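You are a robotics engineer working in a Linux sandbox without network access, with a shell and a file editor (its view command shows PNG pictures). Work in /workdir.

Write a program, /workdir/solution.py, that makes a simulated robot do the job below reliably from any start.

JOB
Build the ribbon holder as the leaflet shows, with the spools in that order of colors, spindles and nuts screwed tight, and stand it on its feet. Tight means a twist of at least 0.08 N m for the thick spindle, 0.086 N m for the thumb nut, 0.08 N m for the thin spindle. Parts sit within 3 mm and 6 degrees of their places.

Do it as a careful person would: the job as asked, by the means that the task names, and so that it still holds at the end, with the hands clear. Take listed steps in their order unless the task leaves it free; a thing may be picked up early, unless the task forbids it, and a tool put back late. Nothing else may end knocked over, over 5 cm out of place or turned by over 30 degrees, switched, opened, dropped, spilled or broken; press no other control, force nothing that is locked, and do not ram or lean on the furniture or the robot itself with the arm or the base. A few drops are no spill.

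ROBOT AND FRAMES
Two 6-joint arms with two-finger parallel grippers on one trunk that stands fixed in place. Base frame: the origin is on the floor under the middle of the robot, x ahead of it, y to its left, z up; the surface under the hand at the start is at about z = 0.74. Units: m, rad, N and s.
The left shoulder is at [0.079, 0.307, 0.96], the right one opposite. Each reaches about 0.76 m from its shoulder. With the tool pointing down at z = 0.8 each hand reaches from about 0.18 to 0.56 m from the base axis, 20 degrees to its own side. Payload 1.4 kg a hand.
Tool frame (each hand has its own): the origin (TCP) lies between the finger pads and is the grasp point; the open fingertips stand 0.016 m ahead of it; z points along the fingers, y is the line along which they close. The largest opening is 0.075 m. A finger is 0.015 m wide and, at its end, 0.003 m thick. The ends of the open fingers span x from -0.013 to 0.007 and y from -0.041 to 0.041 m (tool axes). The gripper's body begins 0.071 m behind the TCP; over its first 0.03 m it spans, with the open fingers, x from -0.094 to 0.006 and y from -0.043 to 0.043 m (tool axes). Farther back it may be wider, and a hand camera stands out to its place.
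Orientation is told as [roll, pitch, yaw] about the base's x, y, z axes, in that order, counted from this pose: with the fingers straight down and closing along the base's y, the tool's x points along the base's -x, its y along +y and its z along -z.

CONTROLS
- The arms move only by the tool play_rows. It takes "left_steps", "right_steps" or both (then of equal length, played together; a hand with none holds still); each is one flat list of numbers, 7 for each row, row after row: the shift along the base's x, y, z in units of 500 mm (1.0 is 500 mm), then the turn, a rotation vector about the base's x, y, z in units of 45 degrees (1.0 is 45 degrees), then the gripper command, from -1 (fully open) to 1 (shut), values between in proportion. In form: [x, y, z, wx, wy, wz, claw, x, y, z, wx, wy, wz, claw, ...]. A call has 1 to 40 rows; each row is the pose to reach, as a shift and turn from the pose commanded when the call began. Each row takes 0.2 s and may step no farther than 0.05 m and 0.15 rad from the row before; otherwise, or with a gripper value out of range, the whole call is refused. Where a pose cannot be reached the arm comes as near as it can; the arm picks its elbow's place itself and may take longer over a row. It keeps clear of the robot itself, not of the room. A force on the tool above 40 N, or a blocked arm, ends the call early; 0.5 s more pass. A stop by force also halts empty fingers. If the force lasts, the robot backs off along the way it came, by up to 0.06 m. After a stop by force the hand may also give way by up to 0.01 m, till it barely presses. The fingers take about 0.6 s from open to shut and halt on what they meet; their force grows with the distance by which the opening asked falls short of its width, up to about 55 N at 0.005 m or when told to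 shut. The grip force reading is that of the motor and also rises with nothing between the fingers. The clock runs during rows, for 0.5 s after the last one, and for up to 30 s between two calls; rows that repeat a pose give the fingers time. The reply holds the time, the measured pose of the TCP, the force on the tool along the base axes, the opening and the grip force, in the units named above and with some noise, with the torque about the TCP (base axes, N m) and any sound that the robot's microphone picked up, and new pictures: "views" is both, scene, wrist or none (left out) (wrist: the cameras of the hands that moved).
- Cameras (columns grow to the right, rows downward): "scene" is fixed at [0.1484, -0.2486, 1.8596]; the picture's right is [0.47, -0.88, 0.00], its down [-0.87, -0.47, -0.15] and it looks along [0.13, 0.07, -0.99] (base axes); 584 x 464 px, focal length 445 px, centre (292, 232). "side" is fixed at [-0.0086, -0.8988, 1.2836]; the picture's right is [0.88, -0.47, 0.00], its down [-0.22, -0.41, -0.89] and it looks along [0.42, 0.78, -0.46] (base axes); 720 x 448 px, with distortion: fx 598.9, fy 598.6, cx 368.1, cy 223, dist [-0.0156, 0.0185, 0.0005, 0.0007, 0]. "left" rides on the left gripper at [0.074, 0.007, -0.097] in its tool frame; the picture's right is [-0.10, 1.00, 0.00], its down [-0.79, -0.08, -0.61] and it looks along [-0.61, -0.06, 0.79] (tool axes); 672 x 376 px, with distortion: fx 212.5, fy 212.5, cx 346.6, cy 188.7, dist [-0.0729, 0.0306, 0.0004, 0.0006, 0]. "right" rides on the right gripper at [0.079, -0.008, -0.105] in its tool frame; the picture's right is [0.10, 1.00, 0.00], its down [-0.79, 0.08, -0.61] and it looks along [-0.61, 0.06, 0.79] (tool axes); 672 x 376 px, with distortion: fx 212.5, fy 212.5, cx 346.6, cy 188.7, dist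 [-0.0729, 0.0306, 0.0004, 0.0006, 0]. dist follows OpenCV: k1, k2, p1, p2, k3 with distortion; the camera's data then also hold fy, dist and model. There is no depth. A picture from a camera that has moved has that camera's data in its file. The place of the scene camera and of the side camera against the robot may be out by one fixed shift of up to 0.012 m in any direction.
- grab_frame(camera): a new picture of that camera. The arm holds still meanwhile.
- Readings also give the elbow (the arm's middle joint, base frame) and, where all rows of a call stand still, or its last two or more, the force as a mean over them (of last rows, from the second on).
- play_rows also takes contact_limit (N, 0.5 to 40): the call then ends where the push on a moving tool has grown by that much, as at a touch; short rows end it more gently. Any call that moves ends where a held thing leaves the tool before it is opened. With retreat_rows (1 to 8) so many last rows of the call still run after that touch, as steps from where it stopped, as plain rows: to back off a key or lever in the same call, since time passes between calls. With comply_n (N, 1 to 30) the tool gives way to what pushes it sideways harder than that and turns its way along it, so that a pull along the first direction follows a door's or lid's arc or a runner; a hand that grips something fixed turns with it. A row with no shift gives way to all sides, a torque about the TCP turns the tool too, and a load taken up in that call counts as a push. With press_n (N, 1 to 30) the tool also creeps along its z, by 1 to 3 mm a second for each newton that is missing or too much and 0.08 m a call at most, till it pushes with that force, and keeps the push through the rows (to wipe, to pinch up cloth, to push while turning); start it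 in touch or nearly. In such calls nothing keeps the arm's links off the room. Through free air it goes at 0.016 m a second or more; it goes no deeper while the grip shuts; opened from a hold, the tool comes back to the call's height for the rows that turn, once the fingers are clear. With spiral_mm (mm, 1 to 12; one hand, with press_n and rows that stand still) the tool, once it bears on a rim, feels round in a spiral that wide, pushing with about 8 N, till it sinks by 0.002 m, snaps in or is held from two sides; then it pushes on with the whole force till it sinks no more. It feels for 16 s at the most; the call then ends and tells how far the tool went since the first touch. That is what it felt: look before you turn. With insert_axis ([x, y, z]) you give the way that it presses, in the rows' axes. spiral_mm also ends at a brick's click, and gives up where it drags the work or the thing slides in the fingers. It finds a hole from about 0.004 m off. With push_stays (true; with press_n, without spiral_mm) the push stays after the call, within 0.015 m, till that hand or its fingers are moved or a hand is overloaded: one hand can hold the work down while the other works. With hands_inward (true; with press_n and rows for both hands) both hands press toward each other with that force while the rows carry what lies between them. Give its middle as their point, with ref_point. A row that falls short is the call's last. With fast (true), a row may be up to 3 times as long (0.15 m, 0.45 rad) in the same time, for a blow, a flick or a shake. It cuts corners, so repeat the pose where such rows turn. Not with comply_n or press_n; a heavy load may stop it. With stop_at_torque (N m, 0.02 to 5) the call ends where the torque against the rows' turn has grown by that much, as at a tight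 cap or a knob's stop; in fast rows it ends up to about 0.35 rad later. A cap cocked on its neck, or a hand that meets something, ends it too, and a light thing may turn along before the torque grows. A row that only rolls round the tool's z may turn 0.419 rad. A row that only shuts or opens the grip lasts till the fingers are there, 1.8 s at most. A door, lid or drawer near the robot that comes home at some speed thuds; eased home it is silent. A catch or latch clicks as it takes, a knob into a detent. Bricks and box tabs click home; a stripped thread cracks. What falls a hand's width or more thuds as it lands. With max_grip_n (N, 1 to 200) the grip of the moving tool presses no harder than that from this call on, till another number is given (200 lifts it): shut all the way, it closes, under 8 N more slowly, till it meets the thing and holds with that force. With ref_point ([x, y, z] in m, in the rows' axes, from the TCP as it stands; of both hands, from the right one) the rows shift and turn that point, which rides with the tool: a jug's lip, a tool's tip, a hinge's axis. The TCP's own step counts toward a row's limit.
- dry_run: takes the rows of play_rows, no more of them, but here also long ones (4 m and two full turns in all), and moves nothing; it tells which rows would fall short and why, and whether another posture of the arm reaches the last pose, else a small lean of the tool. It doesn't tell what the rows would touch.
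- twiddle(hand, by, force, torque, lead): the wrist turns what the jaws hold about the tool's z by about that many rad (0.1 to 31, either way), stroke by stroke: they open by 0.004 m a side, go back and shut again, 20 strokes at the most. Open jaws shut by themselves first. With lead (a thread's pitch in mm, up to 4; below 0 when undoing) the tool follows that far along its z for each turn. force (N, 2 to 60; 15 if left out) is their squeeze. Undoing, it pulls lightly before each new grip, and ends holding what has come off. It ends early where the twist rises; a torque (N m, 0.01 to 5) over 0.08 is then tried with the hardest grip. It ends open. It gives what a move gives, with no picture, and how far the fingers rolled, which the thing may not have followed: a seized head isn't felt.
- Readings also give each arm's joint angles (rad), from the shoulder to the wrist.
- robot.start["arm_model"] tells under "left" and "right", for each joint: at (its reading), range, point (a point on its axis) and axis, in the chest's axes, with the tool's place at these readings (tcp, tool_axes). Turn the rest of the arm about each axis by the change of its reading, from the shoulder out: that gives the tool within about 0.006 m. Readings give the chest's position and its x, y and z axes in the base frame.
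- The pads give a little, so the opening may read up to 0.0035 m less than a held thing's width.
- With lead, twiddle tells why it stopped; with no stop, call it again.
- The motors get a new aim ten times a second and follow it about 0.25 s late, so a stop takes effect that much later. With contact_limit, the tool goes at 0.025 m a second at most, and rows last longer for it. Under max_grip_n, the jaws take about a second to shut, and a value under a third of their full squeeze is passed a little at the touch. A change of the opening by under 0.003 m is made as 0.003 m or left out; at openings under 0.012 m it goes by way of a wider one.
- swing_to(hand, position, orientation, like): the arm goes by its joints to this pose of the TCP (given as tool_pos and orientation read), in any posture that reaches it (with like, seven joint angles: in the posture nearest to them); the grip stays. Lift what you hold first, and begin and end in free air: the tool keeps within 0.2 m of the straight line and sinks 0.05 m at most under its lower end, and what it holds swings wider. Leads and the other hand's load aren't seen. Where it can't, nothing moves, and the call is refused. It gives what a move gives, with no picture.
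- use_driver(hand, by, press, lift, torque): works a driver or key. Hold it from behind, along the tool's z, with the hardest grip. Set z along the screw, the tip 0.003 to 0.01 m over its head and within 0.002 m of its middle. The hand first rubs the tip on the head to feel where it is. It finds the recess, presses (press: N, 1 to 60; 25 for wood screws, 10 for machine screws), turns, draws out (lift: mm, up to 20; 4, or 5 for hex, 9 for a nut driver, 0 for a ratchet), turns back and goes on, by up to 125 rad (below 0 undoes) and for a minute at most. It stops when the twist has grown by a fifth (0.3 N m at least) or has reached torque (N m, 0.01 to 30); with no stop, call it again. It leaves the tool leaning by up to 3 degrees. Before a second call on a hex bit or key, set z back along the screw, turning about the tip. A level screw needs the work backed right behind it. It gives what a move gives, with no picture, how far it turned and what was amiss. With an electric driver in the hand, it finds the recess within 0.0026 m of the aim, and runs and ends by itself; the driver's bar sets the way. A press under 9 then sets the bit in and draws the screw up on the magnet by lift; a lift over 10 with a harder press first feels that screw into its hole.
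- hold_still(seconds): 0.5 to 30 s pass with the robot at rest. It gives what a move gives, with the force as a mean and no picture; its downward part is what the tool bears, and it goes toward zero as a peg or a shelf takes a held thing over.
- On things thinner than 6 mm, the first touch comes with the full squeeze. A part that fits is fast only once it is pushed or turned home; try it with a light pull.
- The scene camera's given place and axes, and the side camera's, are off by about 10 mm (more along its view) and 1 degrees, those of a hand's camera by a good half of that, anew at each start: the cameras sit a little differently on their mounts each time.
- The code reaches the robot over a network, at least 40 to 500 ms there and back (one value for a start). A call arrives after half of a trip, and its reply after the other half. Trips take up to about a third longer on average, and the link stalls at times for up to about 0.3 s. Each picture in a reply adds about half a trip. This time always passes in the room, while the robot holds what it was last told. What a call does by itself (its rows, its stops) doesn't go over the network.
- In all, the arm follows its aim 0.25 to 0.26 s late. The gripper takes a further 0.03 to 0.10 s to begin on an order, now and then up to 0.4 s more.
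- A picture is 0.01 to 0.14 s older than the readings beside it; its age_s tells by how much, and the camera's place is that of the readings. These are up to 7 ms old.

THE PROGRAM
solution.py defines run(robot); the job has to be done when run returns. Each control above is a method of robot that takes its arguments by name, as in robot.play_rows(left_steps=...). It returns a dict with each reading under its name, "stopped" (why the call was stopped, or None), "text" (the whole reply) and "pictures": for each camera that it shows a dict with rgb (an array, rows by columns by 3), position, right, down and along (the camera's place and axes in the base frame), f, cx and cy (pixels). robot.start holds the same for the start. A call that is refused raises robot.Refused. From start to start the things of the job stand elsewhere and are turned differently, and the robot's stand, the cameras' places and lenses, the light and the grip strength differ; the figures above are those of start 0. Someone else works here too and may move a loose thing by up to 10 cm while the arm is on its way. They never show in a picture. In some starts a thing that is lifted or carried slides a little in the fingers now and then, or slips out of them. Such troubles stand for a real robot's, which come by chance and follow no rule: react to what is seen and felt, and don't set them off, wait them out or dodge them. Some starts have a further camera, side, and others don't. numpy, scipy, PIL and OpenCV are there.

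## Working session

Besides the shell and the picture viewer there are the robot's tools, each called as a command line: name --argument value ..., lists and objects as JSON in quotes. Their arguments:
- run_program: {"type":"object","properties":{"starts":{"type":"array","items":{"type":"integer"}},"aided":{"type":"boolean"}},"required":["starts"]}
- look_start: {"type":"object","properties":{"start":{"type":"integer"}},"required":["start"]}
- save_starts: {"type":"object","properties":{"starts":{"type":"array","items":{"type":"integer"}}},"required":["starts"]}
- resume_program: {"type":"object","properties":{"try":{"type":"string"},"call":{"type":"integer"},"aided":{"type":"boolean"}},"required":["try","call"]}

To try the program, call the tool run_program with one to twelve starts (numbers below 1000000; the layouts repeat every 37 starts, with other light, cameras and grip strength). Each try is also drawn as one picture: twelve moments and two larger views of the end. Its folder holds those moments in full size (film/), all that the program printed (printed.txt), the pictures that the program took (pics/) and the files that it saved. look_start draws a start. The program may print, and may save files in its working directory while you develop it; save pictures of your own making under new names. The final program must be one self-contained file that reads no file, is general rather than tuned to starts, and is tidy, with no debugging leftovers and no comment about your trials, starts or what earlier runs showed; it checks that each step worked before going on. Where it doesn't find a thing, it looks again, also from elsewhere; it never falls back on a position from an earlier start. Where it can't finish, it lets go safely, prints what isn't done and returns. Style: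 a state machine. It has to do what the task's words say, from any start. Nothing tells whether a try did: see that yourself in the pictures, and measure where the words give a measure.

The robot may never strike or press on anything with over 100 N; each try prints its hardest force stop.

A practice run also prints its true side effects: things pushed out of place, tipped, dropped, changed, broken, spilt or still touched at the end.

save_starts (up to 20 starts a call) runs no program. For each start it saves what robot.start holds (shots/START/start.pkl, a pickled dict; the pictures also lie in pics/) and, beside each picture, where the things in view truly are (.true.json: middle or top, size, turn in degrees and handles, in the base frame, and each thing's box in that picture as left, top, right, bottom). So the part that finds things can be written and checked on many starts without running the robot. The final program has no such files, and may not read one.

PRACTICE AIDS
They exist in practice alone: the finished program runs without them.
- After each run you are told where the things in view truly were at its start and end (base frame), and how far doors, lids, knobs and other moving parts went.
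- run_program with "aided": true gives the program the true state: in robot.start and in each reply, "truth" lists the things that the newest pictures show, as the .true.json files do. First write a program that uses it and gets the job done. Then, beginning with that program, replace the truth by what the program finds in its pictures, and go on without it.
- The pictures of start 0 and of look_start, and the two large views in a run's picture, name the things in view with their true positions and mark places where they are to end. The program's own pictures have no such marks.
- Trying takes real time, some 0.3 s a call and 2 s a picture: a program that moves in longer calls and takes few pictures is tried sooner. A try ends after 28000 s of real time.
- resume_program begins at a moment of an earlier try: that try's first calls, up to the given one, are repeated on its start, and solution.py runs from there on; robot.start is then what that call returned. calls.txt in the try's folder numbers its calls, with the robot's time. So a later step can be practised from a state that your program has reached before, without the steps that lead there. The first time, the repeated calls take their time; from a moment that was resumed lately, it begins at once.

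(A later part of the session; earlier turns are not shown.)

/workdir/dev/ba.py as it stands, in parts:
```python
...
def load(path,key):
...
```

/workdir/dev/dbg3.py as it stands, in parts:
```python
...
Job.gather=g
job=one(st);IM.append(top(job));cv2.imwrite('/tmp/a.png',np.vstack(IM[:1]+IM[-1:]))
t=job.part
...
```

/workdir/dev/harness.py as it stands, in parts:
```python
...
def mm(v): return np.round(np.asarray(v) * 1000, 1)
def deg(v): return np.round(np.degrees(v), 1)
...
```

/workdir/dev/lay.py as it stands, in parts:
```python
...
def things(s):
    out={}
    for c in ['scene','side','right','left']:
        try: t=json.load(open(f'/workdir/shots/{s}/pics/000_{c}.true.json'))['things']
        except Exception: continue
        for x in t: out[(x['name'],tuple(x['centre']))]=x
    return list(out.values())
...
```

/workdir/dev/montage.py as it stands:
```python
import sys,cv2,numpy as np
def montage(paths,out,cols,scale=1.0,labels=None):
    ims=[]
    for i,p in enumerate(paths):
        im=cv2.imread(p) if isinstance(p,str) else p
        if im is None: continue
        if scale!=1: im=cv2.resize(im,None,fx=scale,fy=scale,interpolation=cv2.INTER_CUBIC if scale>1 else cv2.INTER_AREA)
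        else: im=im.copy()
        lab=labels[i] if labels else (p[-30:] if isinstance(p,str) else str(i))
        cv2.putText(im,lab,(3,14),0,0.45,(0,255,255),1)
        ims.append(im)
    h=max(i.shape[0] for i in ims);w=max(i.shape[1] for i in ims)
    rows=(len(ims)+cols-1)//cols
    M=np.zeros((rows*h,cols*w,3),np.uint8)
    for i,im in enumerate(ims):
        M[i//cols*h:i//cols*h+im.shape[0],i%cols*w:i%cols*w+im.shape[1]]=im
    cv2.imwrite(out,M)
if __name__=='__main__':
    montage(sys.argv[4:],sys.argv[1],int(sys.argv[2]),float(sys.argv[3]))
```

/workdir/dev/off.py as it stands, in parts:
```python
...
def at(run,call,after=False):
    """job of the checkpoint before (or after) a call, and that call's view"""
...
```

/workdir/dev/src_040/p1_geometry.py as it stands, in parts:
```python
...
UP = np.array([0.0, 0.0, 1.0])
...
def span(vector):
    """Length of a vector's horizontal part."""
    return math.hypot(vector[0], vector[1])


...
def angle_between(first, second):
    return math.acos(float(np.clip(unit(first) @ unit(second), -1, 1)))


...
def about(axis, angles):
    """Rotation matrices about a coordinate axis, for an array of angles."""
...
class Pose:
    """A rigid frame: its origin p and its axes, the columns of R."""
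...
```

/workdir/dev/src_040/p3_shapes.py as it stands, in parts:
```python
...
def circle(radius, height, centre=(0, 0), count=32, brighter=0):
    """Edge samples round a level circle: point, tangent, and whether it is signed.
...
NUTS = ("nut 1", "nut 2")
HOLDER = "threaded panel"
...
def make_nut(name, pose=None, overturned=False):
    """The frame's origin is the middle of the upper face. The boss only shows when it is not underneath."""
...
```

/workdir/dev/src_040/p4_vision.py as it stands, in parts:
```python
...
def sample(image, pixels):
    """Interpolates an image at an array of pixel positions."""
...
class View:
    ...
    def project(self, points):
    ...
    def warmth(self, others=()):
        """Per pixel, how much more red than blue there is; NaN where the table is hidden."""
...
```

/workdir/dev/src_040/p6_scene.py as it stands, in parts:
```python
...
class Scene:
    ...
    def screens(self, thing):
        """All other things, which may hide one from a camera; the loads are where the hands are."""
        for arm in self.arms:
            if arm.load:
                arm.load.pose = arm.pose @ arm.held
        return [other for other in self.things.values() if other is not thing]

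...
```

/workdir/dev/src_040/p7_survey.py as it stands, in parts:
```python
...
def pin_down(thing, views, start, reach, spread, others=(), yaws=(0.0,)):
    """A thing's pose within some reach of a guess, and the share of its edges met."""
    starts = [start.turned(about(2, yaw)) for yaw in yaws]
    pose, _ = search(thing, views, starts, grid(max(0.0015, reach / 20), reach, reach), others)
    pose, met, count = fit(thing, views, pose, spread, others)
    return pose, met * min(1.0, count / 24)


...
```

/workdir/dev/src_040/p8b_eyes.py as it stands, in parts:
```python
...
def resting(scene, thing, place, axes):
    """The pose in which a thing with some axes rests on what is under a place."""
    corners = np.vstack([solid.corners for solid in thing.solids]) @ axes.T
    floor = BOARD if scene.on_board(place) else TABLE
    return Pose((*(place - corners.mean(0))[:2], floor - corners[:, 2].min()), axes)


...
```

```bash
cd /workdir; n=$(grep -n "NEXT take_part \['nut 2'\]" runs/040_start214/notes.txt | head -1 | cut -d: -f1); tail -n +$n runs/040_start214/notes.txt | cut -c1-240 | head -50; grep -n "nut 2" runs/040_start214/notes.txt | head -10 | cut -c1-240
```

```text
=== call 683 time 1909.1 cpu 209 NEXT take_part ['nut 2']
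  [687] locate r nut 2 True [ 289.  -166.   753.8] yaw 109.5 tilt [-11.   -3.9] 0.91/58 TRUE [ 289 -166  748] y-89.0 t0
!!! [687] TROUBLE take_part ['nut 2'] the right hand can't get at the nut 2
=== call 687 time 1931.1 cpu 227 NEXT recover ['nut 2']
=== call 688 time 1940.7 cpu 227 NEXT place_holder ['nut 2']
=== call 688 time 1940.7 cpu 227 NEXT take_part ['nut 2']
=== call 688 time 1940.7 cpu 239 NEXT make_room ['nut 2']
  [691] locate r threaded panel True [ 392.2 -127.3  759.4] yaw -101.6 tilt [0.1 0.1] 0.79/278 0.79/278 TRUE [ 391 -125  755] y168.0 t0
  [693] locate r nut 2 True [ 289.2 -166.6  754. ] yaw 105.3 tilt [-8.1 -2.2] 0.97/58 TRUE [ 289 -166  748] y-89.0 t0
  [695] locate r threaded panel True [ 391.6 -126.5  759.7] yaw -102.3 tilt [-0.   0.4] 0.87/272 TRUE [ 391 -125  755] y168.0 t0
  [697] locate r nut 2 True [ 288.6 -165.7  753.9] yaw 104.3 tilt [-8.4 -2.2] 1.00/58 TRUE [ 289 -166  748] y-89.0 t0
  [699] locate r threaded panel True [ 391.3 -126.3  759.8] yaw -101.9 tilt [0.1 0.3] 0.86/206 TRUE [ 391 -125  755] y168.0 t0
  [701] locate r nut 2 True [ 289.1 -166.   754.5] yaw 101.8 tilt [-8.  -1.7] 0.97/58 TRUE [ 289 -166  748] y-89.0 t0
  [703] locate r threaded panel True [ 391.6 -127.1  759.7] yaw -102.4 tilt [-0.1  0.4] 0.84/274 TRUE [ 391 -125  755] y168.0 t0
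  [705] locate r nut 2 True [ 288.6 -165.2  754.1] yaw 106.4 tilt [-8.1 -2.4] 1.00/58 TRUE [ 289 -166  748] y-89.0 t0
  [707] locate r threaded panel True [ 391.4 -127.2  759.4] yaw -101.7 tilt [-0.3  0.1] 0.88/171 TRUE [ 391 -125  755] y168.0 t0
  [709] locate r nut 2 True [ 288.9 -165.9  754.2] yaw 103.4 tilt [-8.5 -2. ] 0.95/59 TRUE [ 289 -166  748] y-89.0 t0
  [711] locate r threaded panel True [ 391.6 -126.5  759.7] yaw -102.0 tilt [0.1 0.3] 0.85/206 TRUE [ 391 -125  755] y168.0 t0
  [713] locate r nut 2 True [ 289.  -165.7  754.4] yaw 107.9 tilt [-8.6 -2.8] 0.98/59 TRUE [ 289 -166  748] y-89.0 t0
!!! [713] TROUBLE make_room ['nut 2'] the holder won't go to its place
=== call 713 time 2111.9 cpu 341 NEXT recover ['nut 2']
=== call 713 time 2111.9 cpu 341 NEXT place_holder ['nut 2']
=== call 713 time 2111.9 cpu 341 NEXT take_part ['nut 2']
=== call 713 time 2111.9 cpu 355 NEXT make_room ['nut 2']
  [715] locate r threaded panel True [ 391.7 -126.6  759.6] yaw -102.1 tilt [0.1 0.3] 0.86/208 TRUE [ 391 -125  755] y168.0 t0
  [717] locate r nut 2 True [ 288.7 -165.7  754.1] yaw 102.4 tilt [-8.3 -1.8] 0.93/59 TRUE [ 289 -166  748] y-89.0 t0
  [719] locate r threaded panel True [ 391.4 -126.4  760. ] yaw -102.4 tilt [-0.1  0.5] 0.84/274 TRUE [ 391 -125  755] y168.0 t0
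  [721] locate r nut 2 True [ 288.9 -165.4  754.3] yaw 100.7 tilt [-8.3 -1.6] 0.98/58 TRUE [ 289 -166  748] y-89.0 t0
  [723] locate r threaded panel True [ 391.7 -126.5  760.3] yaw -102.5 tilt [-0.1  0.5] 0.82/274 TRUE [ 391 -125  755] y168.0 t0
  [725] locate r nut 2 True [ 289.  -166.2  754. ] yaw 107.3 tilt [-8.2 -2.5] 0.98/58 TRUE [ 289 -166  748] y-89.0 t0
  [727] locate r threaded panel True [ 391.4 -125.7  759.6] yaw -101.9 tilt [0.  0.2] 0.85/206 TRUE [ 391 -125  755] y168.0 t0
  [729] locate r nut 2 True [ 289.1 -165.7  754.1] yaw 113.3 tilt [-8.2 -3.5] 1.00/58 TRUE [ 289 -166  748] y-89.0 t0
  [731] locate r threaded panel True [ 391.4 -126.2  760. ] yaw -102.3 tilt [-0.1  0.4] 0.83/272 TRUE [ 391 -125  755] y168.0 t0
  [733] locate r nut 2 True [ 288.8 -165.8  754.1] yaw 99.5 tilt [-8.3 -1.4] 0.98/58 TRUE [ 289 -166  748] y-89.0 t0
  [735] locate r threaded panel True [ 391.5 -126.2  759.8] yaw -102.2 tilt [-0.   0.3] 0.84/273 TRUE [ 391 -125  755] y168.0 t0
  [737] locate r nut 2 True [ 288.7 -165.6  754. ] yaw 103.6 tilt [-8.3 -2. ] 0.97/58 TRUE [ 289 -166  748] y-89.0 t0
!!! [737] TROUBLE make_room ['nut 2'] the holder won't go to its place
=== call 737 time 2294.1 cpu 466 NEXT recover ['nut 2']
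=== call 737 time 2294.1 cpu 466 NEXT place_holder ['nut 2']
=== call 737 time 2294.1 cpu 466 NEXT take_part ['nut 2']
=== call 737 time 2294.1 cpu 482 NEXT make_room ['nut 2']
  [739] locate r threaded panel True [ 391.3 -126.1  759.5] yaw -101.8 tilt [0.1 0.3] 0.83/206 TRUE [ 391 -125  755] y168.0 t0
  [741] locate r nut 2 True [ 288.6 -165.2  754.1] yaw 106.5 tilt [-9.  -2.7] 1.00/59 TRUE [ 289 -166  748] y-89.0 t0
  [743] locate r threaded panel True [ 391.4 -126.3  760. ] yaw -102.4 tilt [0.  0.5] 0.83/272 TRUE [ 391 -125  755] y168.0 t0
  [745] locate r nut 2 True [ 288.8 -165.8  754.2] yaw 104.2 tilt [-8.2 -2.1] 0.98/58 TRUE [ 289 -166  748] y-89.0 t0
  [747] locate r threaded panel True [ 391.2 -126.2  760. ] yaw -102.2 tilt [-0.1  0.4] 0.84/273 TRUE [ 391 -125  755] y168.0 t0
  [749] locate r nut 2 True [ 289.1 -165.9  754. ] yaw 97.7 tilt [-8.3 -1.1] 0.98/58 TRUE [ 289 -166  748] y-89.0 t0
  [751] locate r threaded panel True [ 391.4 -126.1  759.6] yaw -101.8 tilt [-0.   0.2] 0.83/206 TRUE [ 391 -125  755] y168.0 t0
  [753] locate r nut 2 True [ 288.8 -165.7  754.3] yaw 103.7 tilt [-8.  -1.9] 1.00/58 TRUE [ 289 -166  748] y-89.0 t0
  [755] locate r threaded panel True [ 391.5 -126.4  760. ] yaw -102.5 tilt [-0.   0.5] 0.84/274 TRUE [ 391 -125  755] y168.0 t0
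376:=== call 683 time 1909.1 cpu 209 NEXT place_holder ['nut 2']
377:=== call 683 time 1909.1 cpu 209 NEXT take_part ['nut 2']
378:  [687] locate r nut 2 True [ 289.  -166.   753.8] yaw 109.5 tilt [-11.   -3.9] 0.91/58 TRUE [ 289 -166  748] y-89.0 t0
379:!!! [687] TROUBLE take_part ['nut 2'] the right hand can't get at the nut 2
380:=== call 687 time 1931.1 cpu 227 NEXT recover ['nut 2']
381:=== call 688 time 1940.7 cpu 227 NEXT place_holder ['nut 2']
382:=== call 688 time 1940.7 cpu 227 NEXT take_part ['nut 2']
383:=== call 688 time 1940.7 cpu 239 NEXT make_room ['nut 2']
385:  [693] locate r nut 2 True [ 289.2 -166.6  754. ] yaw 105.3 tilt [-8.1 -2.2] 0.97/58 TRUE [ 289 -166  748] y-89.0 t0
387:  [697] locate r nut 2 True [ 288.6 -165.7  753.9] yaw 104.3 tilt [-8.4 -2.2] 1.00/58 TRUE [ 289 -166  748] y-89.0 t0
```

```bash
cd /workdir/dev; cat > t.py <<'EOF'
from off import *
import pickle
for run in ('040_start214','040_start189','040_start188','040_start193','040_start195','040_start209'):
  print(run);last=None
  for c in sorted(glob.glob(f'/workdir/runs/{run}/ck/*.pkl')):
    d=pickle.load(open(c,'rb'));T=d['things']
    if HOLDER not in T: continue
    s=' | '.join('%s %s t%d'%(n,mm(T[n][0]).astype(int),np.degrees(angle_between(T[n][1][:,2],UP))) for n in NUTS if n in T and n==(d['to_do'][-1] if d['to_do'] else ''))
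    h=Pose(*T[HOLDER]);key=(s,tuple((h.p[:2]*50).round()))
    if key!=last: print('  ',os.path.basename(c)[:18],d['to_do'][:1],s,'holder',mm(h.p[:2]).astype(int),int(deg(h.yaw)))
    last=key
EOF
python3 t.py 2>&1 | cut -c1-150 | awk '/^040/{n=0} {n++; if(n<26) print}'
```

```text
040_start214
   0034_look_closer_0 ['thick'] nut 2 [ 288 -165  765] t0 holder [489 -16] -1
   0101_gather_00369. ['thick'] nut 2 [ 288 -165  765] t0 holder [ 410 -137] 4
   0134_tighten_00470 ['thick'] nut 2 [ 288 -165  765] t0 holder [ 408 -140] 4
   0196_check_part_00 ['thick'] nut 2 [ 288 -165  765] t0 holder [ 413 -141] -2
   0396_place_holder_ ['purple'] nut 2 [ 288 -165  765] t0 holder [ 409 -142] 0
   0446_check_part_01 ['red'] nut 2 [ 288 -165  765] t0 holder [ 410 -145] 0
   0449_place_holder_ ['yellow'] nut 2 [ 288 -165  765] t0 holder [ 409 -144] 0
   0527_take_panel_01 ['plain panel'] nut 2 [ 288 -165  765] t0 holder [448  29] -89
   0576_take_part_016 ['nut 1'] nut 2 [ 288 -165  765] t0 holder [ 379 -103] -124
   0680_check_part_01 ['nut 1'] nut 2 [ 288 -165  765] t0 holder [ 389 -125] -101
   0683_place_holder_ ['nut 2'] nut 2 [ 288 -165  765] t0 holder [ 391 -126] -101
   0687_recover_01931 ['nut 2'] nut 2 [ 289 -166  753] t11 holder [ 391 -126] -101
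   0713_make_room_021 ['nut 2'] nut 2 [ 289 -165  754] t8 holder [ 391 -126] -102
   0737_make_room_022 ['nut 2'] nut 2 [ 288 -165  754] t8 holder [ 391 -126] -102
   0761_make_room_024 ['nut 2'] nut 2 [ 289 -165  754] t8 holder [ 391 -126] -102
   0785_make_room_026 ['nut 2'] nut 2 [ 288 -165  754] t8 holder [ 391 -126] -102
   0833_make_room_029 ['nut 2'] nut 2 [ 289 -165  754] t8 holder [ 391 -126] -101
   0857_make_room_031 ['nut 2'] nut 2 [ 289 -166  754] t8 holder [ 391 -126] -102
   0881_make_room_033 ['nut 2'] nut 2 [ 289 -166  754] t9 holder [ 391 -126] -102
   0905_make_room_035 ['nut 2'] nut 2 [ 289 -165  754] t9 holder [ 392 -127] -101
   0929_recover_03686 ['nut 2'] nut 2 [ 288 -165  754] t8 holder [ 391 -125] -102
040_start189
   0034_look_closer_0 ['thick'] nut 2 [ 243 -156  765] t0 holder [411  42] 5
   0072_place_holder_ ['thick'] nut 2 [ 240 -156  765] t0 holder [411  41] 5
   0119_gather_00404. ['thick'] nut 2 [ 240 -156  765] t0 holder [352 -87] 10
   0548_take_panel_01 ['plain panel'] nut 2 [ 240 -156  765] t0 holder [479  -1] -99
   0596_take_part_016 ['nut 1'] nut 2 [ 240 -156  765] t0 holder [351 -96] -114
   0687_check_part_01 ['nut 1'] nut 2 [ 240 -156  765] t0 holder [ 372 -103] -89
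   0694_recover_01919 ['nut 2'] nut 2 [ 237 -157  756] t40 holder [ 374 -103] -89
   0854_place_holder_ ['nut 2'] nut 2 [ 237 -157  756] t40 holder [414 -34] -77
   0870_make_room_022 ['nut 2'] nut 2 [ 237 -157  756] t40 holder [330 -62] -109
   0917_place_holder_ ['nut 2'] nut 2 [ 293 -393  765] t0 holder [314  23] -105
   0935_take_part_025 ['nut 2'] nut 2 [ 293 -393  765] t0 holder [306 -24] -120
   0941_start_thread_ ['nut 2'] nut 2 [ 294 -396  763] t0 holder [306 -24] -120
   0952_tighten_02565 ['nut 2'] nut 2 [270 -11 899] t0 holder [306 -24] -120
   1014_check_part_02 ['nut 2'] nut 2 [271  -5 894] t0 holder [311 -18] -119
   1017_place_holder_ []  holder [312 -20] -119
   1034_stand_up_0276 []  holder [422  63] -91
   1047_inspect_02808 []  holder [297 -90] -165
040_start188
   0066_look_closer_0 ['thick'] nut 2 [ 279 -243  765] t0 holder [475  78] -1
   0104_place_holder_ ['thick'] nut 2 [ 276 -246  765] t0 holder [475  77] -1
   0151_gather_00521. ['thick'] nut 2 [ 276 -246  765] t0 holder [360 -39] -7
   0271_check_part_00 ['thick'] nut 2 [ 276 -246  765] t0 holder [414   4] -27
   0305_take_part_009 ['thin'] nut 2 [ 276 -246  765] t0 holder [337 -60] -10
   0679_take_panel_01 ['plain panel'] nut 2 [ 276 -246  765] t0 holder [433  75] -85
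   0726_take_part_020 ['nut 1'] nut 2 [ 276 -246  765] t0 holder [347 -63] -118
   0807_check_part_02 ['nut 1'] nut 2 [ 276 -246  765] t0 holder [369 -70] -92
   0810_place_holder_ ['nut 2'] nut 2 [ 276 -246  765] t0 holder [371 -70] -93
   0813_place_holder_ ['nut 2'] nut 2 [ 277 -245  758] t40 holder [371 -70] -93
   0850_start_thread_ ['nut 2'] nut 2 [ 308 -340  764] t0 holder [371 -70] -93
   0860_tighten_02371 ['nut 2'] nut 2 [330 -76 898] t0 holder [370 -69] -92
   0922_check_part_02 ['nut 2'] nut 2 [330 -77 894] t0 holder [371 -67] -87
   0925_place_holder_ []  holder [374 -70] -87
   0941_stand_up_0256 []  holder [440  56] -89
   0955_inspect_02619 []  holder [ 464 -121] -30
040_start193
   0034_look_closer_0 ['thick'] nut 2 [ 474 -363  765] t0 holder [525  89] 1
   0073_place_holder_ ['thick'] nut 2 [ 471 -363  765] t0 holder [526  89] 1
   0116_gather_00392. ['thick'] nut 2 [ 471 -363  765] t0 holder [406 -45] -27
   0221_check_part_00 ['thick'] nut 2 [ 471 -363  765] t0 holder [474 -17] -63
   0268_take_part_008 ['thin'] nut 2 [ 471 -363  765] t0 holder [413 -78] -97
   0645_take_panel_01 ['plain panel'] nut 2 [ 471 -363  765] t0 holder [475   5] -97
   0696_take_part_019 ['nut 1'] nut 2 [ 471 -363  765] t0 holder [406 -54] -131
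   0777_place_holder_ ['nut 2'] nut 2 [ 471 -363  765] t0 holder [410 -61] -120
   0780_place_holder_ ['nut 2'] nut 2 [ 478 -367  756] t44 holder [410 -61] -120
   0802_start_thread_ ['nut 2'] nut 2 [ 507 -329  763] t0 holder [410 -61] -120
   0813_tighten_02299 ['nut 2'] nut 2 [372 -46 898] t0 holder [409 -58] -120
   0875_check_part_02 ['nut 2'] nut 2 [375 -41 893] t0 holder [412 -55] -119
   0878_place_holder_ []  holder [414 -56] -119
   0894_stand_up_0249 []  holder [480 -13] -98
   0908_inspect_02543 []  holder [ 387 -136] 180
   0911_finish_02549. []  holder [ 392 -142] -28
040_start195
   0034_look_closer_0 ['thick'] nut 2 [ 576 -444  765] t0 holder [ 491 -111] 0
   0074_place_holder_ ['thick'] nut 2 [ 576 -441  765] t0 holder [ 492 -110] 0
   0159_gather_00478. ['thick'] nut 2 [ 576 -441  765] t0 holder [ 402 -158] 0
   0268_check_part_00 ['thick'] nut 2 [ 576 -441  765] t0 holder [ 425 -153] -13
   0287_take_part_008 ['thin'] nut 2 [ 576 -441  765] t0 holder [ 377 -171] -14
   0588_take_panel_01 ['plain panel'] nut 2 [ 576 -441  765] t0 holder [470  28] -90
   0636_take_part_017 ['nut 1'] nut 2 [ 576 -441  765] t0 holder [ 369 -121] -121
   0717_check_part_01 ['nut 1'] nut 2 [ 576 -441  765] t0 holder [ 384 -131] -96
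   0723_place_holder_ ['nut 2'] nut 2 [ 579 -449  760] t0 holder [ 386 -132] -95
   0735_place_holder_ ['nut 2'] nut 2 [ 513 -294  765] t0 holder [ 386 -132] -95
   0745_start_thread_ ['nut 2'] nut 2 [ 512 -292  761] t0 holder [ 386 -132] -95
   0755_tighten_02057 ['nut 2'] nut 2 [ 348 -136  899] t1 holder [ 387 -132] -95
   0817_check_part_02 ['nut 2'] nut 2 [ 348 -137  893] t0 holder [ 389 -132] -94
   0820_place_holder_ []  holder [ 388 -132] -93
   0837_stand_up_0225 []  holder [499 -34] -98
   0851_inspect_02307 []  holder [ 347 -231] 180
   0854_finish_02313. []  holder [ 355 -237] -167
040_start209
   0034_look_closer_0 ['thick']  holder [378 103] 2
   0072_place_holder_ ['thick'] nut 2 [ 198 -183  765] t0 holder [378 102] 2
   0088_gather_00316. ['thick'] nut 2 [ 198 -183  765] t0 holder [280 -20] 1
   0152_take_part_004 ['thick'] nut 2 [ 190 -182  753] t90 holder [280 -20] 1
   0236_check_part_00 ['thick'] nut 2 [ 190 -182  753] t90 holder [291  -3] 9
   0253_take_part_006 ['thin'] nut 2 [ 190 -182  753] t90 holder [287 -18] 43
   0345_place_holder_ ['rail'] nut 2 [ 190 -182  753] t90 holder [290 -16] 52
   0365_check_part_00 ['rail'] nut 2 [ 190 -182  753] t90 holder [288 -14] 52
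   0402_check_part_01 ['pink'] nut 2 [ 190 -182  753] t90 holder [290 -16] 52
   0428_place_holder_ ['teal'] nut 2 [ 190 -182  753] t90 holder [289 -18] 54
   0492_check_part_01 ['blue'] nut 2 [ 190 -182  753] t90 holder [290 -19] 55
   0495_place_holder_ ['purple'] nut 2 [ 190 -182  753] t90 holder [288 -19] 55
   0513_check_part_01 ['purple'] nut 2 [ 190 -182  753] t90 holder [290 -21] 55
   0518_place_holder_ ['red'] nut 2 [ 190 -182  753] t90 holder [289 -21] 55
   0631_take_panel_01 ['plain panel'] nut 2 [ 190 -182  753] t90 holder [374 109] -84
   0680_take_part_018 ['nut 1'] nut 2 [ 190 -182  753] t90 holder [273 -19] -100
   0797_check_part_02 ['nut 1'] nut 2 [ 190 -182  753] t90 holder [291 -30] -77
   0882_recover_02316 ['nut 2'] nut 2 [ 192 -181  752] t89 holder [301 -16] -106
   0929_recover_02586 ['nut 2'] nut 2 [ 199 -179  754] t41 holder [301 -16] -106
   0963_recover_02811 ['nut 2'] nut 2 [ 199 -179  754] t42 holder [301 -16] -106
   1019_start_thread_ ['nut 2'] nut 2 [ 356 -328  761] t0 holder [301 -16] -106
   1030_tighten_03181 ['nut 2'] nut 2 [261 -11 897] t1 holder [298 -14] -107
   1092_check_part_03 ['nut 2'] nut 2 [263  -8 894] t1 holder [302  -9] -103
   1095_place_holder_ []  holder [304 -10] -103
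```

```bash
cd /workdir/dev; cat > t.py <<'EOF'
from off import *
ims=[]
for call in (627,653,657,660,673,689,699,705,757,762):
    job,v=at('040_start212',call);nut=job.things['nut 1']
    T=min([t for t in v.truth if 'nut' in t['name']],key=lambda t:span(np.array(t['centre'])-(0.45,-0.25,0)))
    j2,_=at('040_start212',call,after=True)
    place=np.array(T['centre'])+(0.011,0.017,0)
    out=[]
    for tilt in (0,math.pi):
        shape=make_nut(nut.name,overturned=tilt>1);start=resting(job.scene,nut,place,about(1,tilt))
        pose,met=pin_down(shape,[v],start,0.012,(0.01,0.01,0.003,0.01,0.01,0.01),job.scene.screens(nut))
        w=sample(v.warmth(),v.project(pose(circle(0.008,-0.003)[:,:3])))
        out.append('%s met %.2f warm %.2f'%(mm(pose.p),met,np.median(w)))
    print(call,T['tilt'],out)
    c=v.project(pose.p[None])[0].astype(int);im=np.pad(v.rgb,((60,60),(60,60),(0,0)))[c[1]+15:c[1]+105,c[0]+15:c[0]+105,::-1]
    ims.append(cv2.resize(im,None,fx=3,fy=3,interpolation=cv2.INTER_CUBIC))
cv2.imwrite('/tmp/a.png',np.vstack([np.hstack(ims[:5]),np.hstack(ims[5:])]))
EOF
python3 t.py; grep -n "def warmth" -A8 ../src/p4_vision.py; grep -n "^def pin_down" -A22 ../src/p4_vision.py; grep -n "^def fit(" -A45 ../src/p4_vision.py
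```

```text
627 0 ['[ 492.2 -323.8  764. ] met 0.81 warm 1.22', '[ 491.9 -322.8  751.2] met 0.55 warm 1.22']
653 180 ['[ 466.1 -170.9  761. ] met 0.74 warm 1.27', '[ 466.8 -169.9  747.6] met 0.94 warm 1.28']
657 180 ['[ 466.6 -172.4  762.7] met 1.00 warm 0.31', '[ 466.6 -172.4  749.1] met 0.76 warm 0.28']
660 180 ['[ 465.6 -170.5  762.2] met 0.81 warm 0.98', '[ 465.5 -171.2  748.6] met 0.90 warm 0.86']
673 180 ['[ 467.3 -172.1  762.8] met 1.00 warm 0.51', '[ 467.3 -172.1  749.3] met 0.76 warm 0.50']
689 180 ['[ 467.4 -173.2  762.6] met 1.00 warm 0.53', '[ 467.4 -173.2  749.1] met 0.76 warm 0.52']
699 180 ['[ 455.4 -176.6  760.4] met 0.75 warm 1.21', '[ 455.5 -177.6  747.3] met 0.91 warm 1.23']
705 180 ['[ 455.2 -176.5  762.1] met 0.81 warm 0.95', '[ 455.3 -177.1  748.3] met 0.81 warm 0.89']
757 180 ['[ 436.9 -200.5  762.5] met 0.83 warm 1.11', '[ 437.  -201.1  748.8] met 0.85 warm 1.03']
762 180 ['[ 437.6 -200.9  762.8] met 0.79 warm 0.80', '[ 437.7 -201.3  748.6] met 0.75 warm 0.75']
98:    def warmth(self, others=()):
99-        """Per pixel, how much more red than blue there is; NaN where the table is hidden."""
100-        image = np.log(self.smooth() + 8)
101-        warmth = image[..., 0] - image[..., 2]
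102-        hidden = np.pad(np.zeros(np.array(warmth.shape) - 2, np.uint8), 1, constant_values=1)
103-        screens = [(thing.pose, solid) for thing in others for solid in thing.all_solids]
104-        for pose, solid in self.hand_solids() + screens:
105-            corners = pose(solid.corners)
106-            if ((corners - self.camera.p) @ self.camera.axis).max() > 0:
--
281:def warmth_map(views, heights, others=()):
282-    """The warmth of colour that the pictures agree on over the table, at some heights."""
283-    layers = []
284-    for view in views:
285-        warmth = view.warmth(others)
286-        for height in heights:
287-            points = np.dstack([MAP, np.full(MAP.shape[:2], height)])
288-            near = np.linalg.norm(points - view.camera.p, axis=2) < 0.6
289-            layers.append(np.where(near, sample(warmth, view.project(points)), np.nan))
142:def fit(thing, views, start, spread, others=(), axes=np.eye(3), reaches=(3, 2, 1.5, 1.5)):
143-    """Lays a thing's edges on those of the pictures.
144-
145-    `spread` is how far its pose may be from `start`: three shifts and three
146-    turns in `axes`. Returns the pose, the share of its visible edges that
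147-    were met, and their number.
148-    """
149-    step, spread = np.zeros(6), np.array(spread, float) + 1e-7
150-    for reach in reaches:
151-        pose = nudged(start, step, axes)
152-        slopes, offsets, weights = [np.zeros((0, 6))], [], []
153-        for view in views:
154-            points, normals, signed = view.outline(thing, pose, others)
155-            if not len(points):
156-                continue
157-            pixels = view.project(points)
158-            offset, strength = view.edge_offsets(pixels, normals, signed, reach)
159-            moves = [np.broadcast_to(axis, points.shape) for axis in axes.T]
160-            moves += [np.cross(axis, points - pose.p) for axis in axes.T]
161-            moved = view.project(points + 1e-5 * np.array(moves))
162-            slopes.append(((moved - pixels) * normals).sum(2).T / 1e-5)
163-            offsets += list(offset)
164-            weights += list(strength ** 2 / (strength ** 2 + 6.0 ** 2))
165-        if len(offsets) < 12:
166-            return start, 0.0, len(offsets)
167-        slopes, offsets, weights = np.vstack(slopes), np.array(offsets), np.array(weights)
168-        change = np.zeros(6)
169-        for scale in (1.5, 0.8, 0.4, 0.25, 0.25):
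170-            trust = weights / (1 + ((offsets - slopes @ change) / (scale * reach)) ** 2)
171-            change = np.linalg.solve(
172-                slopes.T @ (slopes * trust[:, None]) + np.diag(spread ** -2),
173-                slopes.T @ (trust * offsets) - step / spread ** 2)
174-        step = step + change
175-    met = (np.abs(offsets - slopes @ change) < 0.8) & (weights > 0.4)
176-    return nudged(start, step, axes), float(met.mean()), len(met)
177-
178-
179-def search(thing, views, starts, shifts, others=()):
180-    """The pose, among shifts of some poses, at which a thing's edges match best."""
181-    best, cell = (-1.0, starts[0]), np.linalg.norm(shifts[1] - shifts[0])
182-    for start in starts:
183-        total, count = np.zeros(len(shifts)), 0
184-        for view in views:
185-            points, normals, _ = view.outline(thing, start, others)
186-            every = max(1, len(points) // 60)
187-            points, (nx, ny) = points[::every], normals[::every].T
```

View /tmp/a.png

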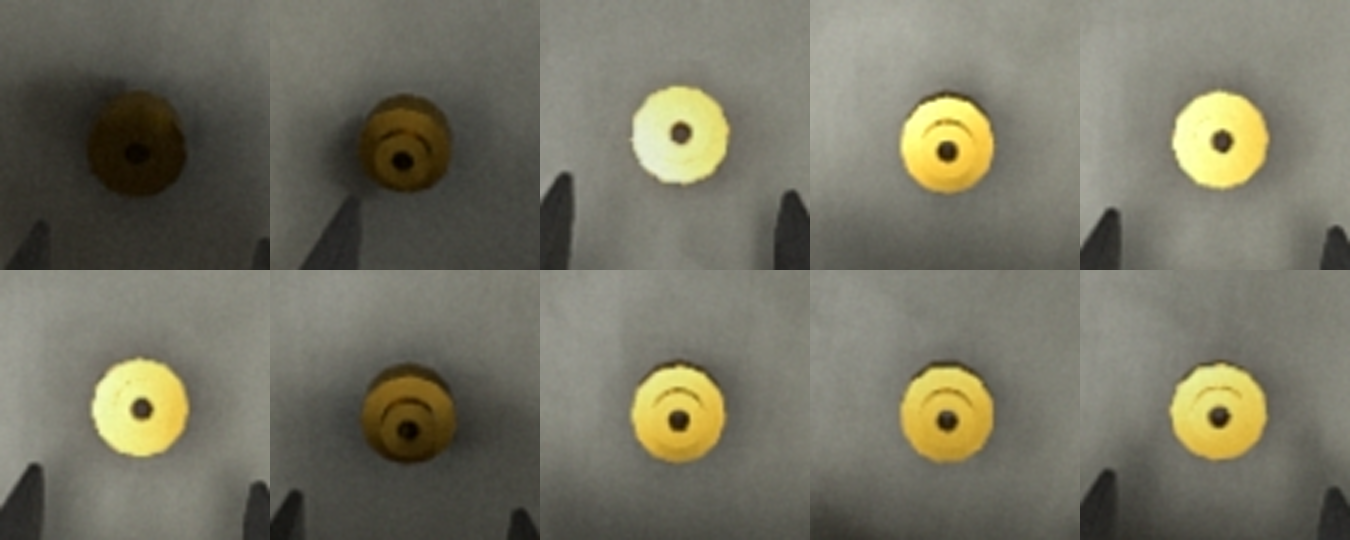

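```bash
cd /workdir; n=$(grep -n "NEXT take_part \['nut 2'\]" runs/040_start209/notes.txt | head -1 | cut -d: -f1); tail -n +$n runs/040_start209/notes.txt | grep -v "locate . threaded" | cut -c1-200 | head -75
```

```text
=== call 802 time 2119.2 cpu 220 NEXT take_part ['nut 2']
=== call 802 time 2119.2 cpu 241 NEXT make_room ['nut 2']
  [812] grip r threaded panel t 2153.8 [260.4 -48.1 896.1] yaw -17.8 tilt [0.4 0.3] roll -103.7 aim-p [-0.6 -0.8  0.3] open 4.3 F [-0.3 -1.3 -0.6] Mz 0.05
  [818] let go t 2166.3 [264.5 -14.6 896.4] yaw -46.6 tilt [-0.4  0.9] roll -72.9 aim-p [ 5.6 -0.7 -2.9] open 30.4 F [ 0.1 -1.2 -0.7] Mz -0.01
  [819] led to [308.4 -16.5 761. ] yaw -106.6 tilt [0. 0.] guess [301.6 -16.7 761. ] yaw -106.7 tilt [0. 0.]
  [838] locate r nut 2 False [ 190.4 -182.6  753.7] yaw 2.9 tilt [-4.5 89.5] 0.27/64 0.29/65 0.44/68 TRUE [ 197 -185  754] y92.0 t90
  [844] locate r nut 2 True [ 190.1 -181.3  753.6] yaw 4.0 tilt [-6.2 89.3] 0.38/84 0.36/70 0.52/69 TRUE [ 197 -185  754] y92.0 t90
  [858] locate r nut 2 False [ 190.1 -181.3  753.6] yaw 4.0 tilt [-6.2 89.3] 0.25/64 0.28/64 0.43/69 TRUE [ 197 -185  754] y92.0 t90
  [864] locate r nut 2 True [ 190.7 -182.2  753.6] yaw 4.0 tilt [-6.3 89.5] 0.48/66 0.45/84 0.61/70 TRUE [ 197 -185  754] y92.0 t90
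  [877] locate r nut 2 True [ 192.1 -181.2  752.9] yaw -176.8 tilt [  4.9 -89.4] 0.33/64 0.29/68 0.43/70 TRUE [ 197 -185  754] y92.0 t90
!!! [882] TROUBLE make_room ['nut 2'] the fingers missed the nut
=== call 882 time 2316.6 cpu 383 NEXT recover ['nut 2']
=== call 884 time 2319.9 cpu 383 NEXT place_holder ['nut 2']
=== call 884 time 2319.9 cpu 383 NEXT take_part ['nut 2']
  [890] locate r nut 2 True [ 197.4 -180.6  755.9] yaw -175.0 tilt [  3.6 -41.7] 0.35/65 0.27/77 0.26/69 TRUE [ 201 -183  751] y129.0 t42
  [897] locate r nut 2 True [ 198.5 -179.1  755.3] yaw -178.0 tilt [  1.5 -41.7] 0.33/66 0.38/64 0.46/69 TRUE [ 201 -183  751] y129.0 t42
  [906] locate r nut 2 True [ 198.8 -179.   754.9] yaw -178.7 tilt [  1.  -41.5] 0.29/65 0.34/64 0.49/69 TRUE [ 201 -183  751] y129.0 t42
  [914] locate r nut 2 True [ 198.8 -179.7  755. ] yaw -179.5 tilt [  0.4 -40.9] 0.35/65 0.48/64 0.42/69 TRUE [ 201 -183  751] y129.0 t42
  [922] locate r nut 2 True [ 199.3 -179.4  754.9] yaw -179.1 tilt [  0.6 -40.8] 0.35/65 0.33/64 0.43/69 TRUE [ 201 -183  751] y129.0 t42
  [929] locate r nut 2 True [ 199.  -179.5  754.9] yaw -177.4 tilt [  1.9 -41.1] 0.35/65 0.31/64 0.46/69 TRUE [ 201 -183  751] y129.0 t42
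!!! [929] TROUBLE take_part ['nut 2'] the right hand can't get at the nut 2
=== call 929 time 2586.3 cpu 632 NEXT recover ['nut 2']
=== call 930 time 2589.8 cpu 632 NEXT place_holder ['nut 2']
=== call 930 time 2589.8 cpu 632 NEXT take_part ['nut 2']
  [938] locate r nut 2 True [ 198.8 -178.9  755.1] yaw -178.9 tilt [  0.8 -42.4] 0.32/65 0.28/64 0.42/69 TRUE [ 201 -183  751] y129.0 t42
  [945] locate r nut 2 True [ 198.8 -179.   754.7] yaw -178.0 tilt [  1.5 -42. ] 0.31/65 0.31/64 0.48/69 TRUE [ 201 -183  751] y129.0 t42
  [951] locate r nut 2 True [ 198.7 -179.1  754.8] yaw -178.5 tilt [  1.1 -41.8] 0.31/65 0.34/64 0.42/69 TRUE [ 201 -183  751] y129.0 t42
  [958] locate r nut 2 True [ 198.9 -179.5  754.8] yaw -179.9 tilt [  0.  -41.3] 0.29/65 0.45/64 0.42/69 TRUE [ 201 -183  751] y129.0 t42
  [963] locate r nut 2 True [ 199.2 -179.5  754.7] yaw -179.0 tilt [  0.8 -42.4] 0.34/65 0.44/64 0.40/68 TRUE [ 201 -183  751] y129.0 t42
!!! [963] TROUBLE take_part ['nut 2'] the right hand can't get at the nut 2
=== call 963 time 2811.4 cpu 832 NEXT recover ['nut 2']
=== call 964 time 2815.0 cpu 832 NEXT place_holder ['nut 2']
=== call 964 time 2815.0 cpu 832 NEXT take_part ['nut 2']
  [970] locate r nut 2 True [ 198.9 -179.1  755.1] yaw -178.2 tilt [  1.3 -40.3] 0.31/65 0.30/64 0.48/69 TRUE [ 201 -183  751] y129.0 t42
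  [978] locate r nut 2 True [ 199.2 -179.4  754.6] yaw -177.0 tilt [  2.3 -42.5] 0.34/65 0.39/64 0.39/69 TRUE [ 201 -183  751] y129.0 t42
  [984] locate r nut 2 True [ 198.7 -179.   755.2] yaw -178.2 tilt [  1.2 -40.1] 0.35/65 0.38/64 0.48/69 TRUE [ 201 -183  751] y129.0 t42
  [992] locate r nut 2 True [ 199.  -179.1  756. ] yaw 174.3 tilt [ -4.  -39.6] 0.34/65 0.36/64 0.45/69 TRUE [ 201 -183  751] y129.0 t42
  [1005] locate r nut 2 True [ 199.4 -178.1  755.6] yaw 178.3 tilt [ -1.2 -41.4] 0.21/66 0.39/66 0.65/68 TRUE [ 201 -183  751] y129.0 t42
  [1007] grip r nut 2 t 3106.8 [ 197.3 -178.6  768.8] yaw 174.4 tilt [ 2.9 28.9] roll 25.3 aim-p [ 0.6  0.3 -0.4] open 26.5 F [-1.5 -0.3  0.7] Mz 0.04
  [1011] let go t 3120.3 [ 358.5 -323.5  782.5] yaw 75.2 tilt [ 49.6 -12.8] roll 60.1 aim-p [ 3.2  0.1 -2. ] open 45.6 F [-0.2  1.2  0.8] Mz 0.03
  [1015] locate r nut 2 True [ 356.3 -328.7  761.3] yaw -136.0 tilt [ 0. -0.] 0.92/59 TRUE [ 350 -335  757] y34.0 t0
  [1018] grip r nut 2 t 3138.1 [ 357.4 -325.6  767.5] yaw 74.1 tilt [-0.1 -0.1] roll 92.2 aim-p [-0.3 -0.  -0.5] open 26.5 F [-0.7  0.3  0.3] Mz 0.0
=== call 1019 time 3140.3 cpu 1096 NEXT start_thread ['nut 2']
  [1022] gauge nut 2 [-3.2  0.1  5.1] axis [ 0.0016 -0.0003 -1.    ] 1.00/39 1.00/39
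  [1024] settled [ 0.1 -0.9  0.9] [-0.2  0.   0.1]
  [1026] peck [-0.9 -4.9] sunk 0.7 landed [ 0.2 -4.7] drift [-0.5 -0.5]
  [1028] peck [0. 0.] sunk 4.1 landed [-0.1  1.7] drift [-0.5 -0.5]
  [1029] stroke False t 3180.1 [259.2  -9.4 902.6] yaw 120.4 tilt [0.1 1.1] roll 107.5 aim-p [-0.7  0.8 -8.6] open 26.5 F [ 1.6 -0.5  4.3] Mz 0.03
        threaded  [302 -22 755] y161.0 t0 | thumb nut [262 -16 891] y79.0 t0 | thumb nut [338 -42 885] y-67.0 t0
=== call 1030 time 3181.6 cpu 1098 NEXT tighten ['nut 2']
  [1033] grip r nut 2 t 3188.3 [264.8 -10.8 899.8] yaw -11.1 tilt [-0.1  1. ] roll -108.2 aim-p [-1.4 -0.1 -0.4] open 26.9 F [ 1.2  1.9 -0.6] Mz -0.04
  [1035] stroke False t 3196.3 [258.3  -7.1 896.9] yaw 121.0 tilt [1.5 1.2] roll 106.7 aim-p [ -0.1  -0.9 -29.5] open 26.9 F [-2.1 -4.2 13. ] Mz 0.04
        threaded  [302 -21 756] y161.0 t1 | thumb nut [263 -12 891] y-148.0 t2 | thumb nut [339 -39 886] y-67.0 t2
  [1039] grip r nut 2 t 3204.7 [264.7 -10.2 901.4] yaw -10.7 tilt [0.  1.1] roll -108.7 aim-p [-1.3 -0.7 -1.9] open 26.5 F [0.4 1.3 0.1] Mz -0.02
  [1041] stroke False t 3212.6 [258.6  -6.9 898.4] yaw 120.7 tilt [1.5 0.9] roll 107.2 aim-p [ -0.4  -1.1 -31. ] open 26.5 F [-2.2 -3.7 14.1] Mz 0.03
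        threaded  [303 -21 756] y161.0 t1 | thumb nut [264 -12 890] y-16.0 t2 | thumb nut [339 -38 886] y-67.0 t1
  [1045] grip r nut 2 t 3220.9 [264.6  -9.7 901. ] yaw -10.8 tilt [0. 1.] roll -108.5 aim-p [-1.3 -1.2 -1.6] open 26.9 F [0.9 1.  0.2] Mz -0.03
  [1047] stroke False t 3228.8 [258.8  -6.2 898.1] yaw 120.8 tilt [1.8 1.3] roll 106.9 aim-p [ -0.6  -1.8 -30.7] open 26.9 F [-1.9 -2.4 14.2] Mz 0.03
        threaded  [303 -20 756] y160.0 t1 | thumb nut [264 -11 890] y113.0 t1 | thumb nut [339 -38 886] y-68.0 t1
  [1051] grip r nut 2 t 3237.2 [265.3  -9.2 902.6] yaw -11.0 tilt [0.2 1. ] roll -108.4 aim-p [-2.  -1.7 -3.2] open 26.9 F [0.2 1.6 0.6] Mz -0.06
  [1053] stroke False t 3245.1 [258.8  -5.1 899.5] yaw 121.2 tilt [2. 1.] roll 106.6 aim-p [ -0.7  -2.9 -32.1] open 26.9 F [-2.1 -4.2 13.9] Mz 0.0
        threaded  [303 -20 756] y160.0 t1 | thumb nut [264 -11 889] y-113.0 t2 | thumb nut [339 -38 886] y-68.0 t1
  [1057] grip r nut 2 t 3253.4 [267.6  -8.5 901.2] yaw -11.0 tilt [-1.1  1.2] roll -108.4 aim-p [-1.1 -0.4 -1.7] open 26.5 F [ 1.4  0.6 -0.1] Mz -0.01
  [1059] stroke False t 3261.3 [258.   -2.5 898. ] yaw 121.2 tilt [1.2 2. ] roll 106.8 aim-p [  3.2  -4.2 -30.6] open 26.5 F [-2.2 -3.  13.1] Mz 0.0
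        threaded  [303 -19 756] y160.0 t1 | thumb nut [264 -11 888] y18.0 t1 | thumb nut [339 -38 886] y-68.0 t1
  [1063] grip r nut 2 t 3270.0 [267.6  -8.4 902.6] yaw -11.1 tilt [-1.1  1.2] roll -108.3 aim-p [-1.1 -0.6 -3.1] open 27.3 F [-0.3  1.3 -0.1] Mz -0.03
  [1065] stroke False t 3278.0 [259.9  -3.4 899.7] yaw 121.2 tilt [1.3 1.6] roll 106.7 aim-p [  1.3  -3.3 -32.3] open 26.9 F [-2.8 -4.1 13. ] Mz 0.0
        threaded  [304 -19 756] y160.0 t2 | thumb nut [265  -9 888] y151.0 t2 | thumb nut [340 -36 887] y-68.0 t2
  [1069] grip r nut 2 t 3286.7 [268.7  -7.5 901.3] yaw -11.0 tilt [-0.8  1. ] roll -108.5 aim-p [-2.2 -1.4 -1.8] open 26.5 F [1.5 2.1 1.3] Mz 0.0
  [1071] stroke False t 3294.6 [259.4  -1.6 898.7] yaw 121.2 tilt [1.6 1.8] roll 106.7 aim-p [  1.8  -5.1 -31.3] open 26.1 F [-2.4 -2.5 12.7] Mz -0.02
        threaded  [304 -19 756] y161.0 t2 | thumb nut [265  -9 887] y-75.0 t2 | thumb nut [341 -36 886] y-67.0 t2
  [1075] grip r nut 2 t 3302.7 [267.9  -7.6 901. ] yaw -11.0 tilt [-0.9  1.1] roll -108.4 aim-p [-1.4 -1.4 -1.5] open 26.9 F [1.  0.7 0.8] Mz -0.01
  [1077] stroke False t 3310.8 [260.6  -3.1 898.1] yaw 121.0 tilt [1.3 1.8] roll 106.7 aim-p [  0.6  -3.5 -30.7] open 26.9 F [-1.5 -3.1 13.9] Mz 0.02
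        threaded  [305 -18 756] y161.0 t1 | thumb nut [266  -9 887] y56.0 t1 | thumb nut [341 -36 886] y-67.0 t1
  [1081] grip r nut 2 t 3318.8 [268.7  -8.1 902.6] yaw -11.1 tilt [-0.7  1.1] roll -108.5 aim-p [-2.2 -0.9 -3.1] open 26.5 F [1.  1.3 0.1] Mz -0.08
```

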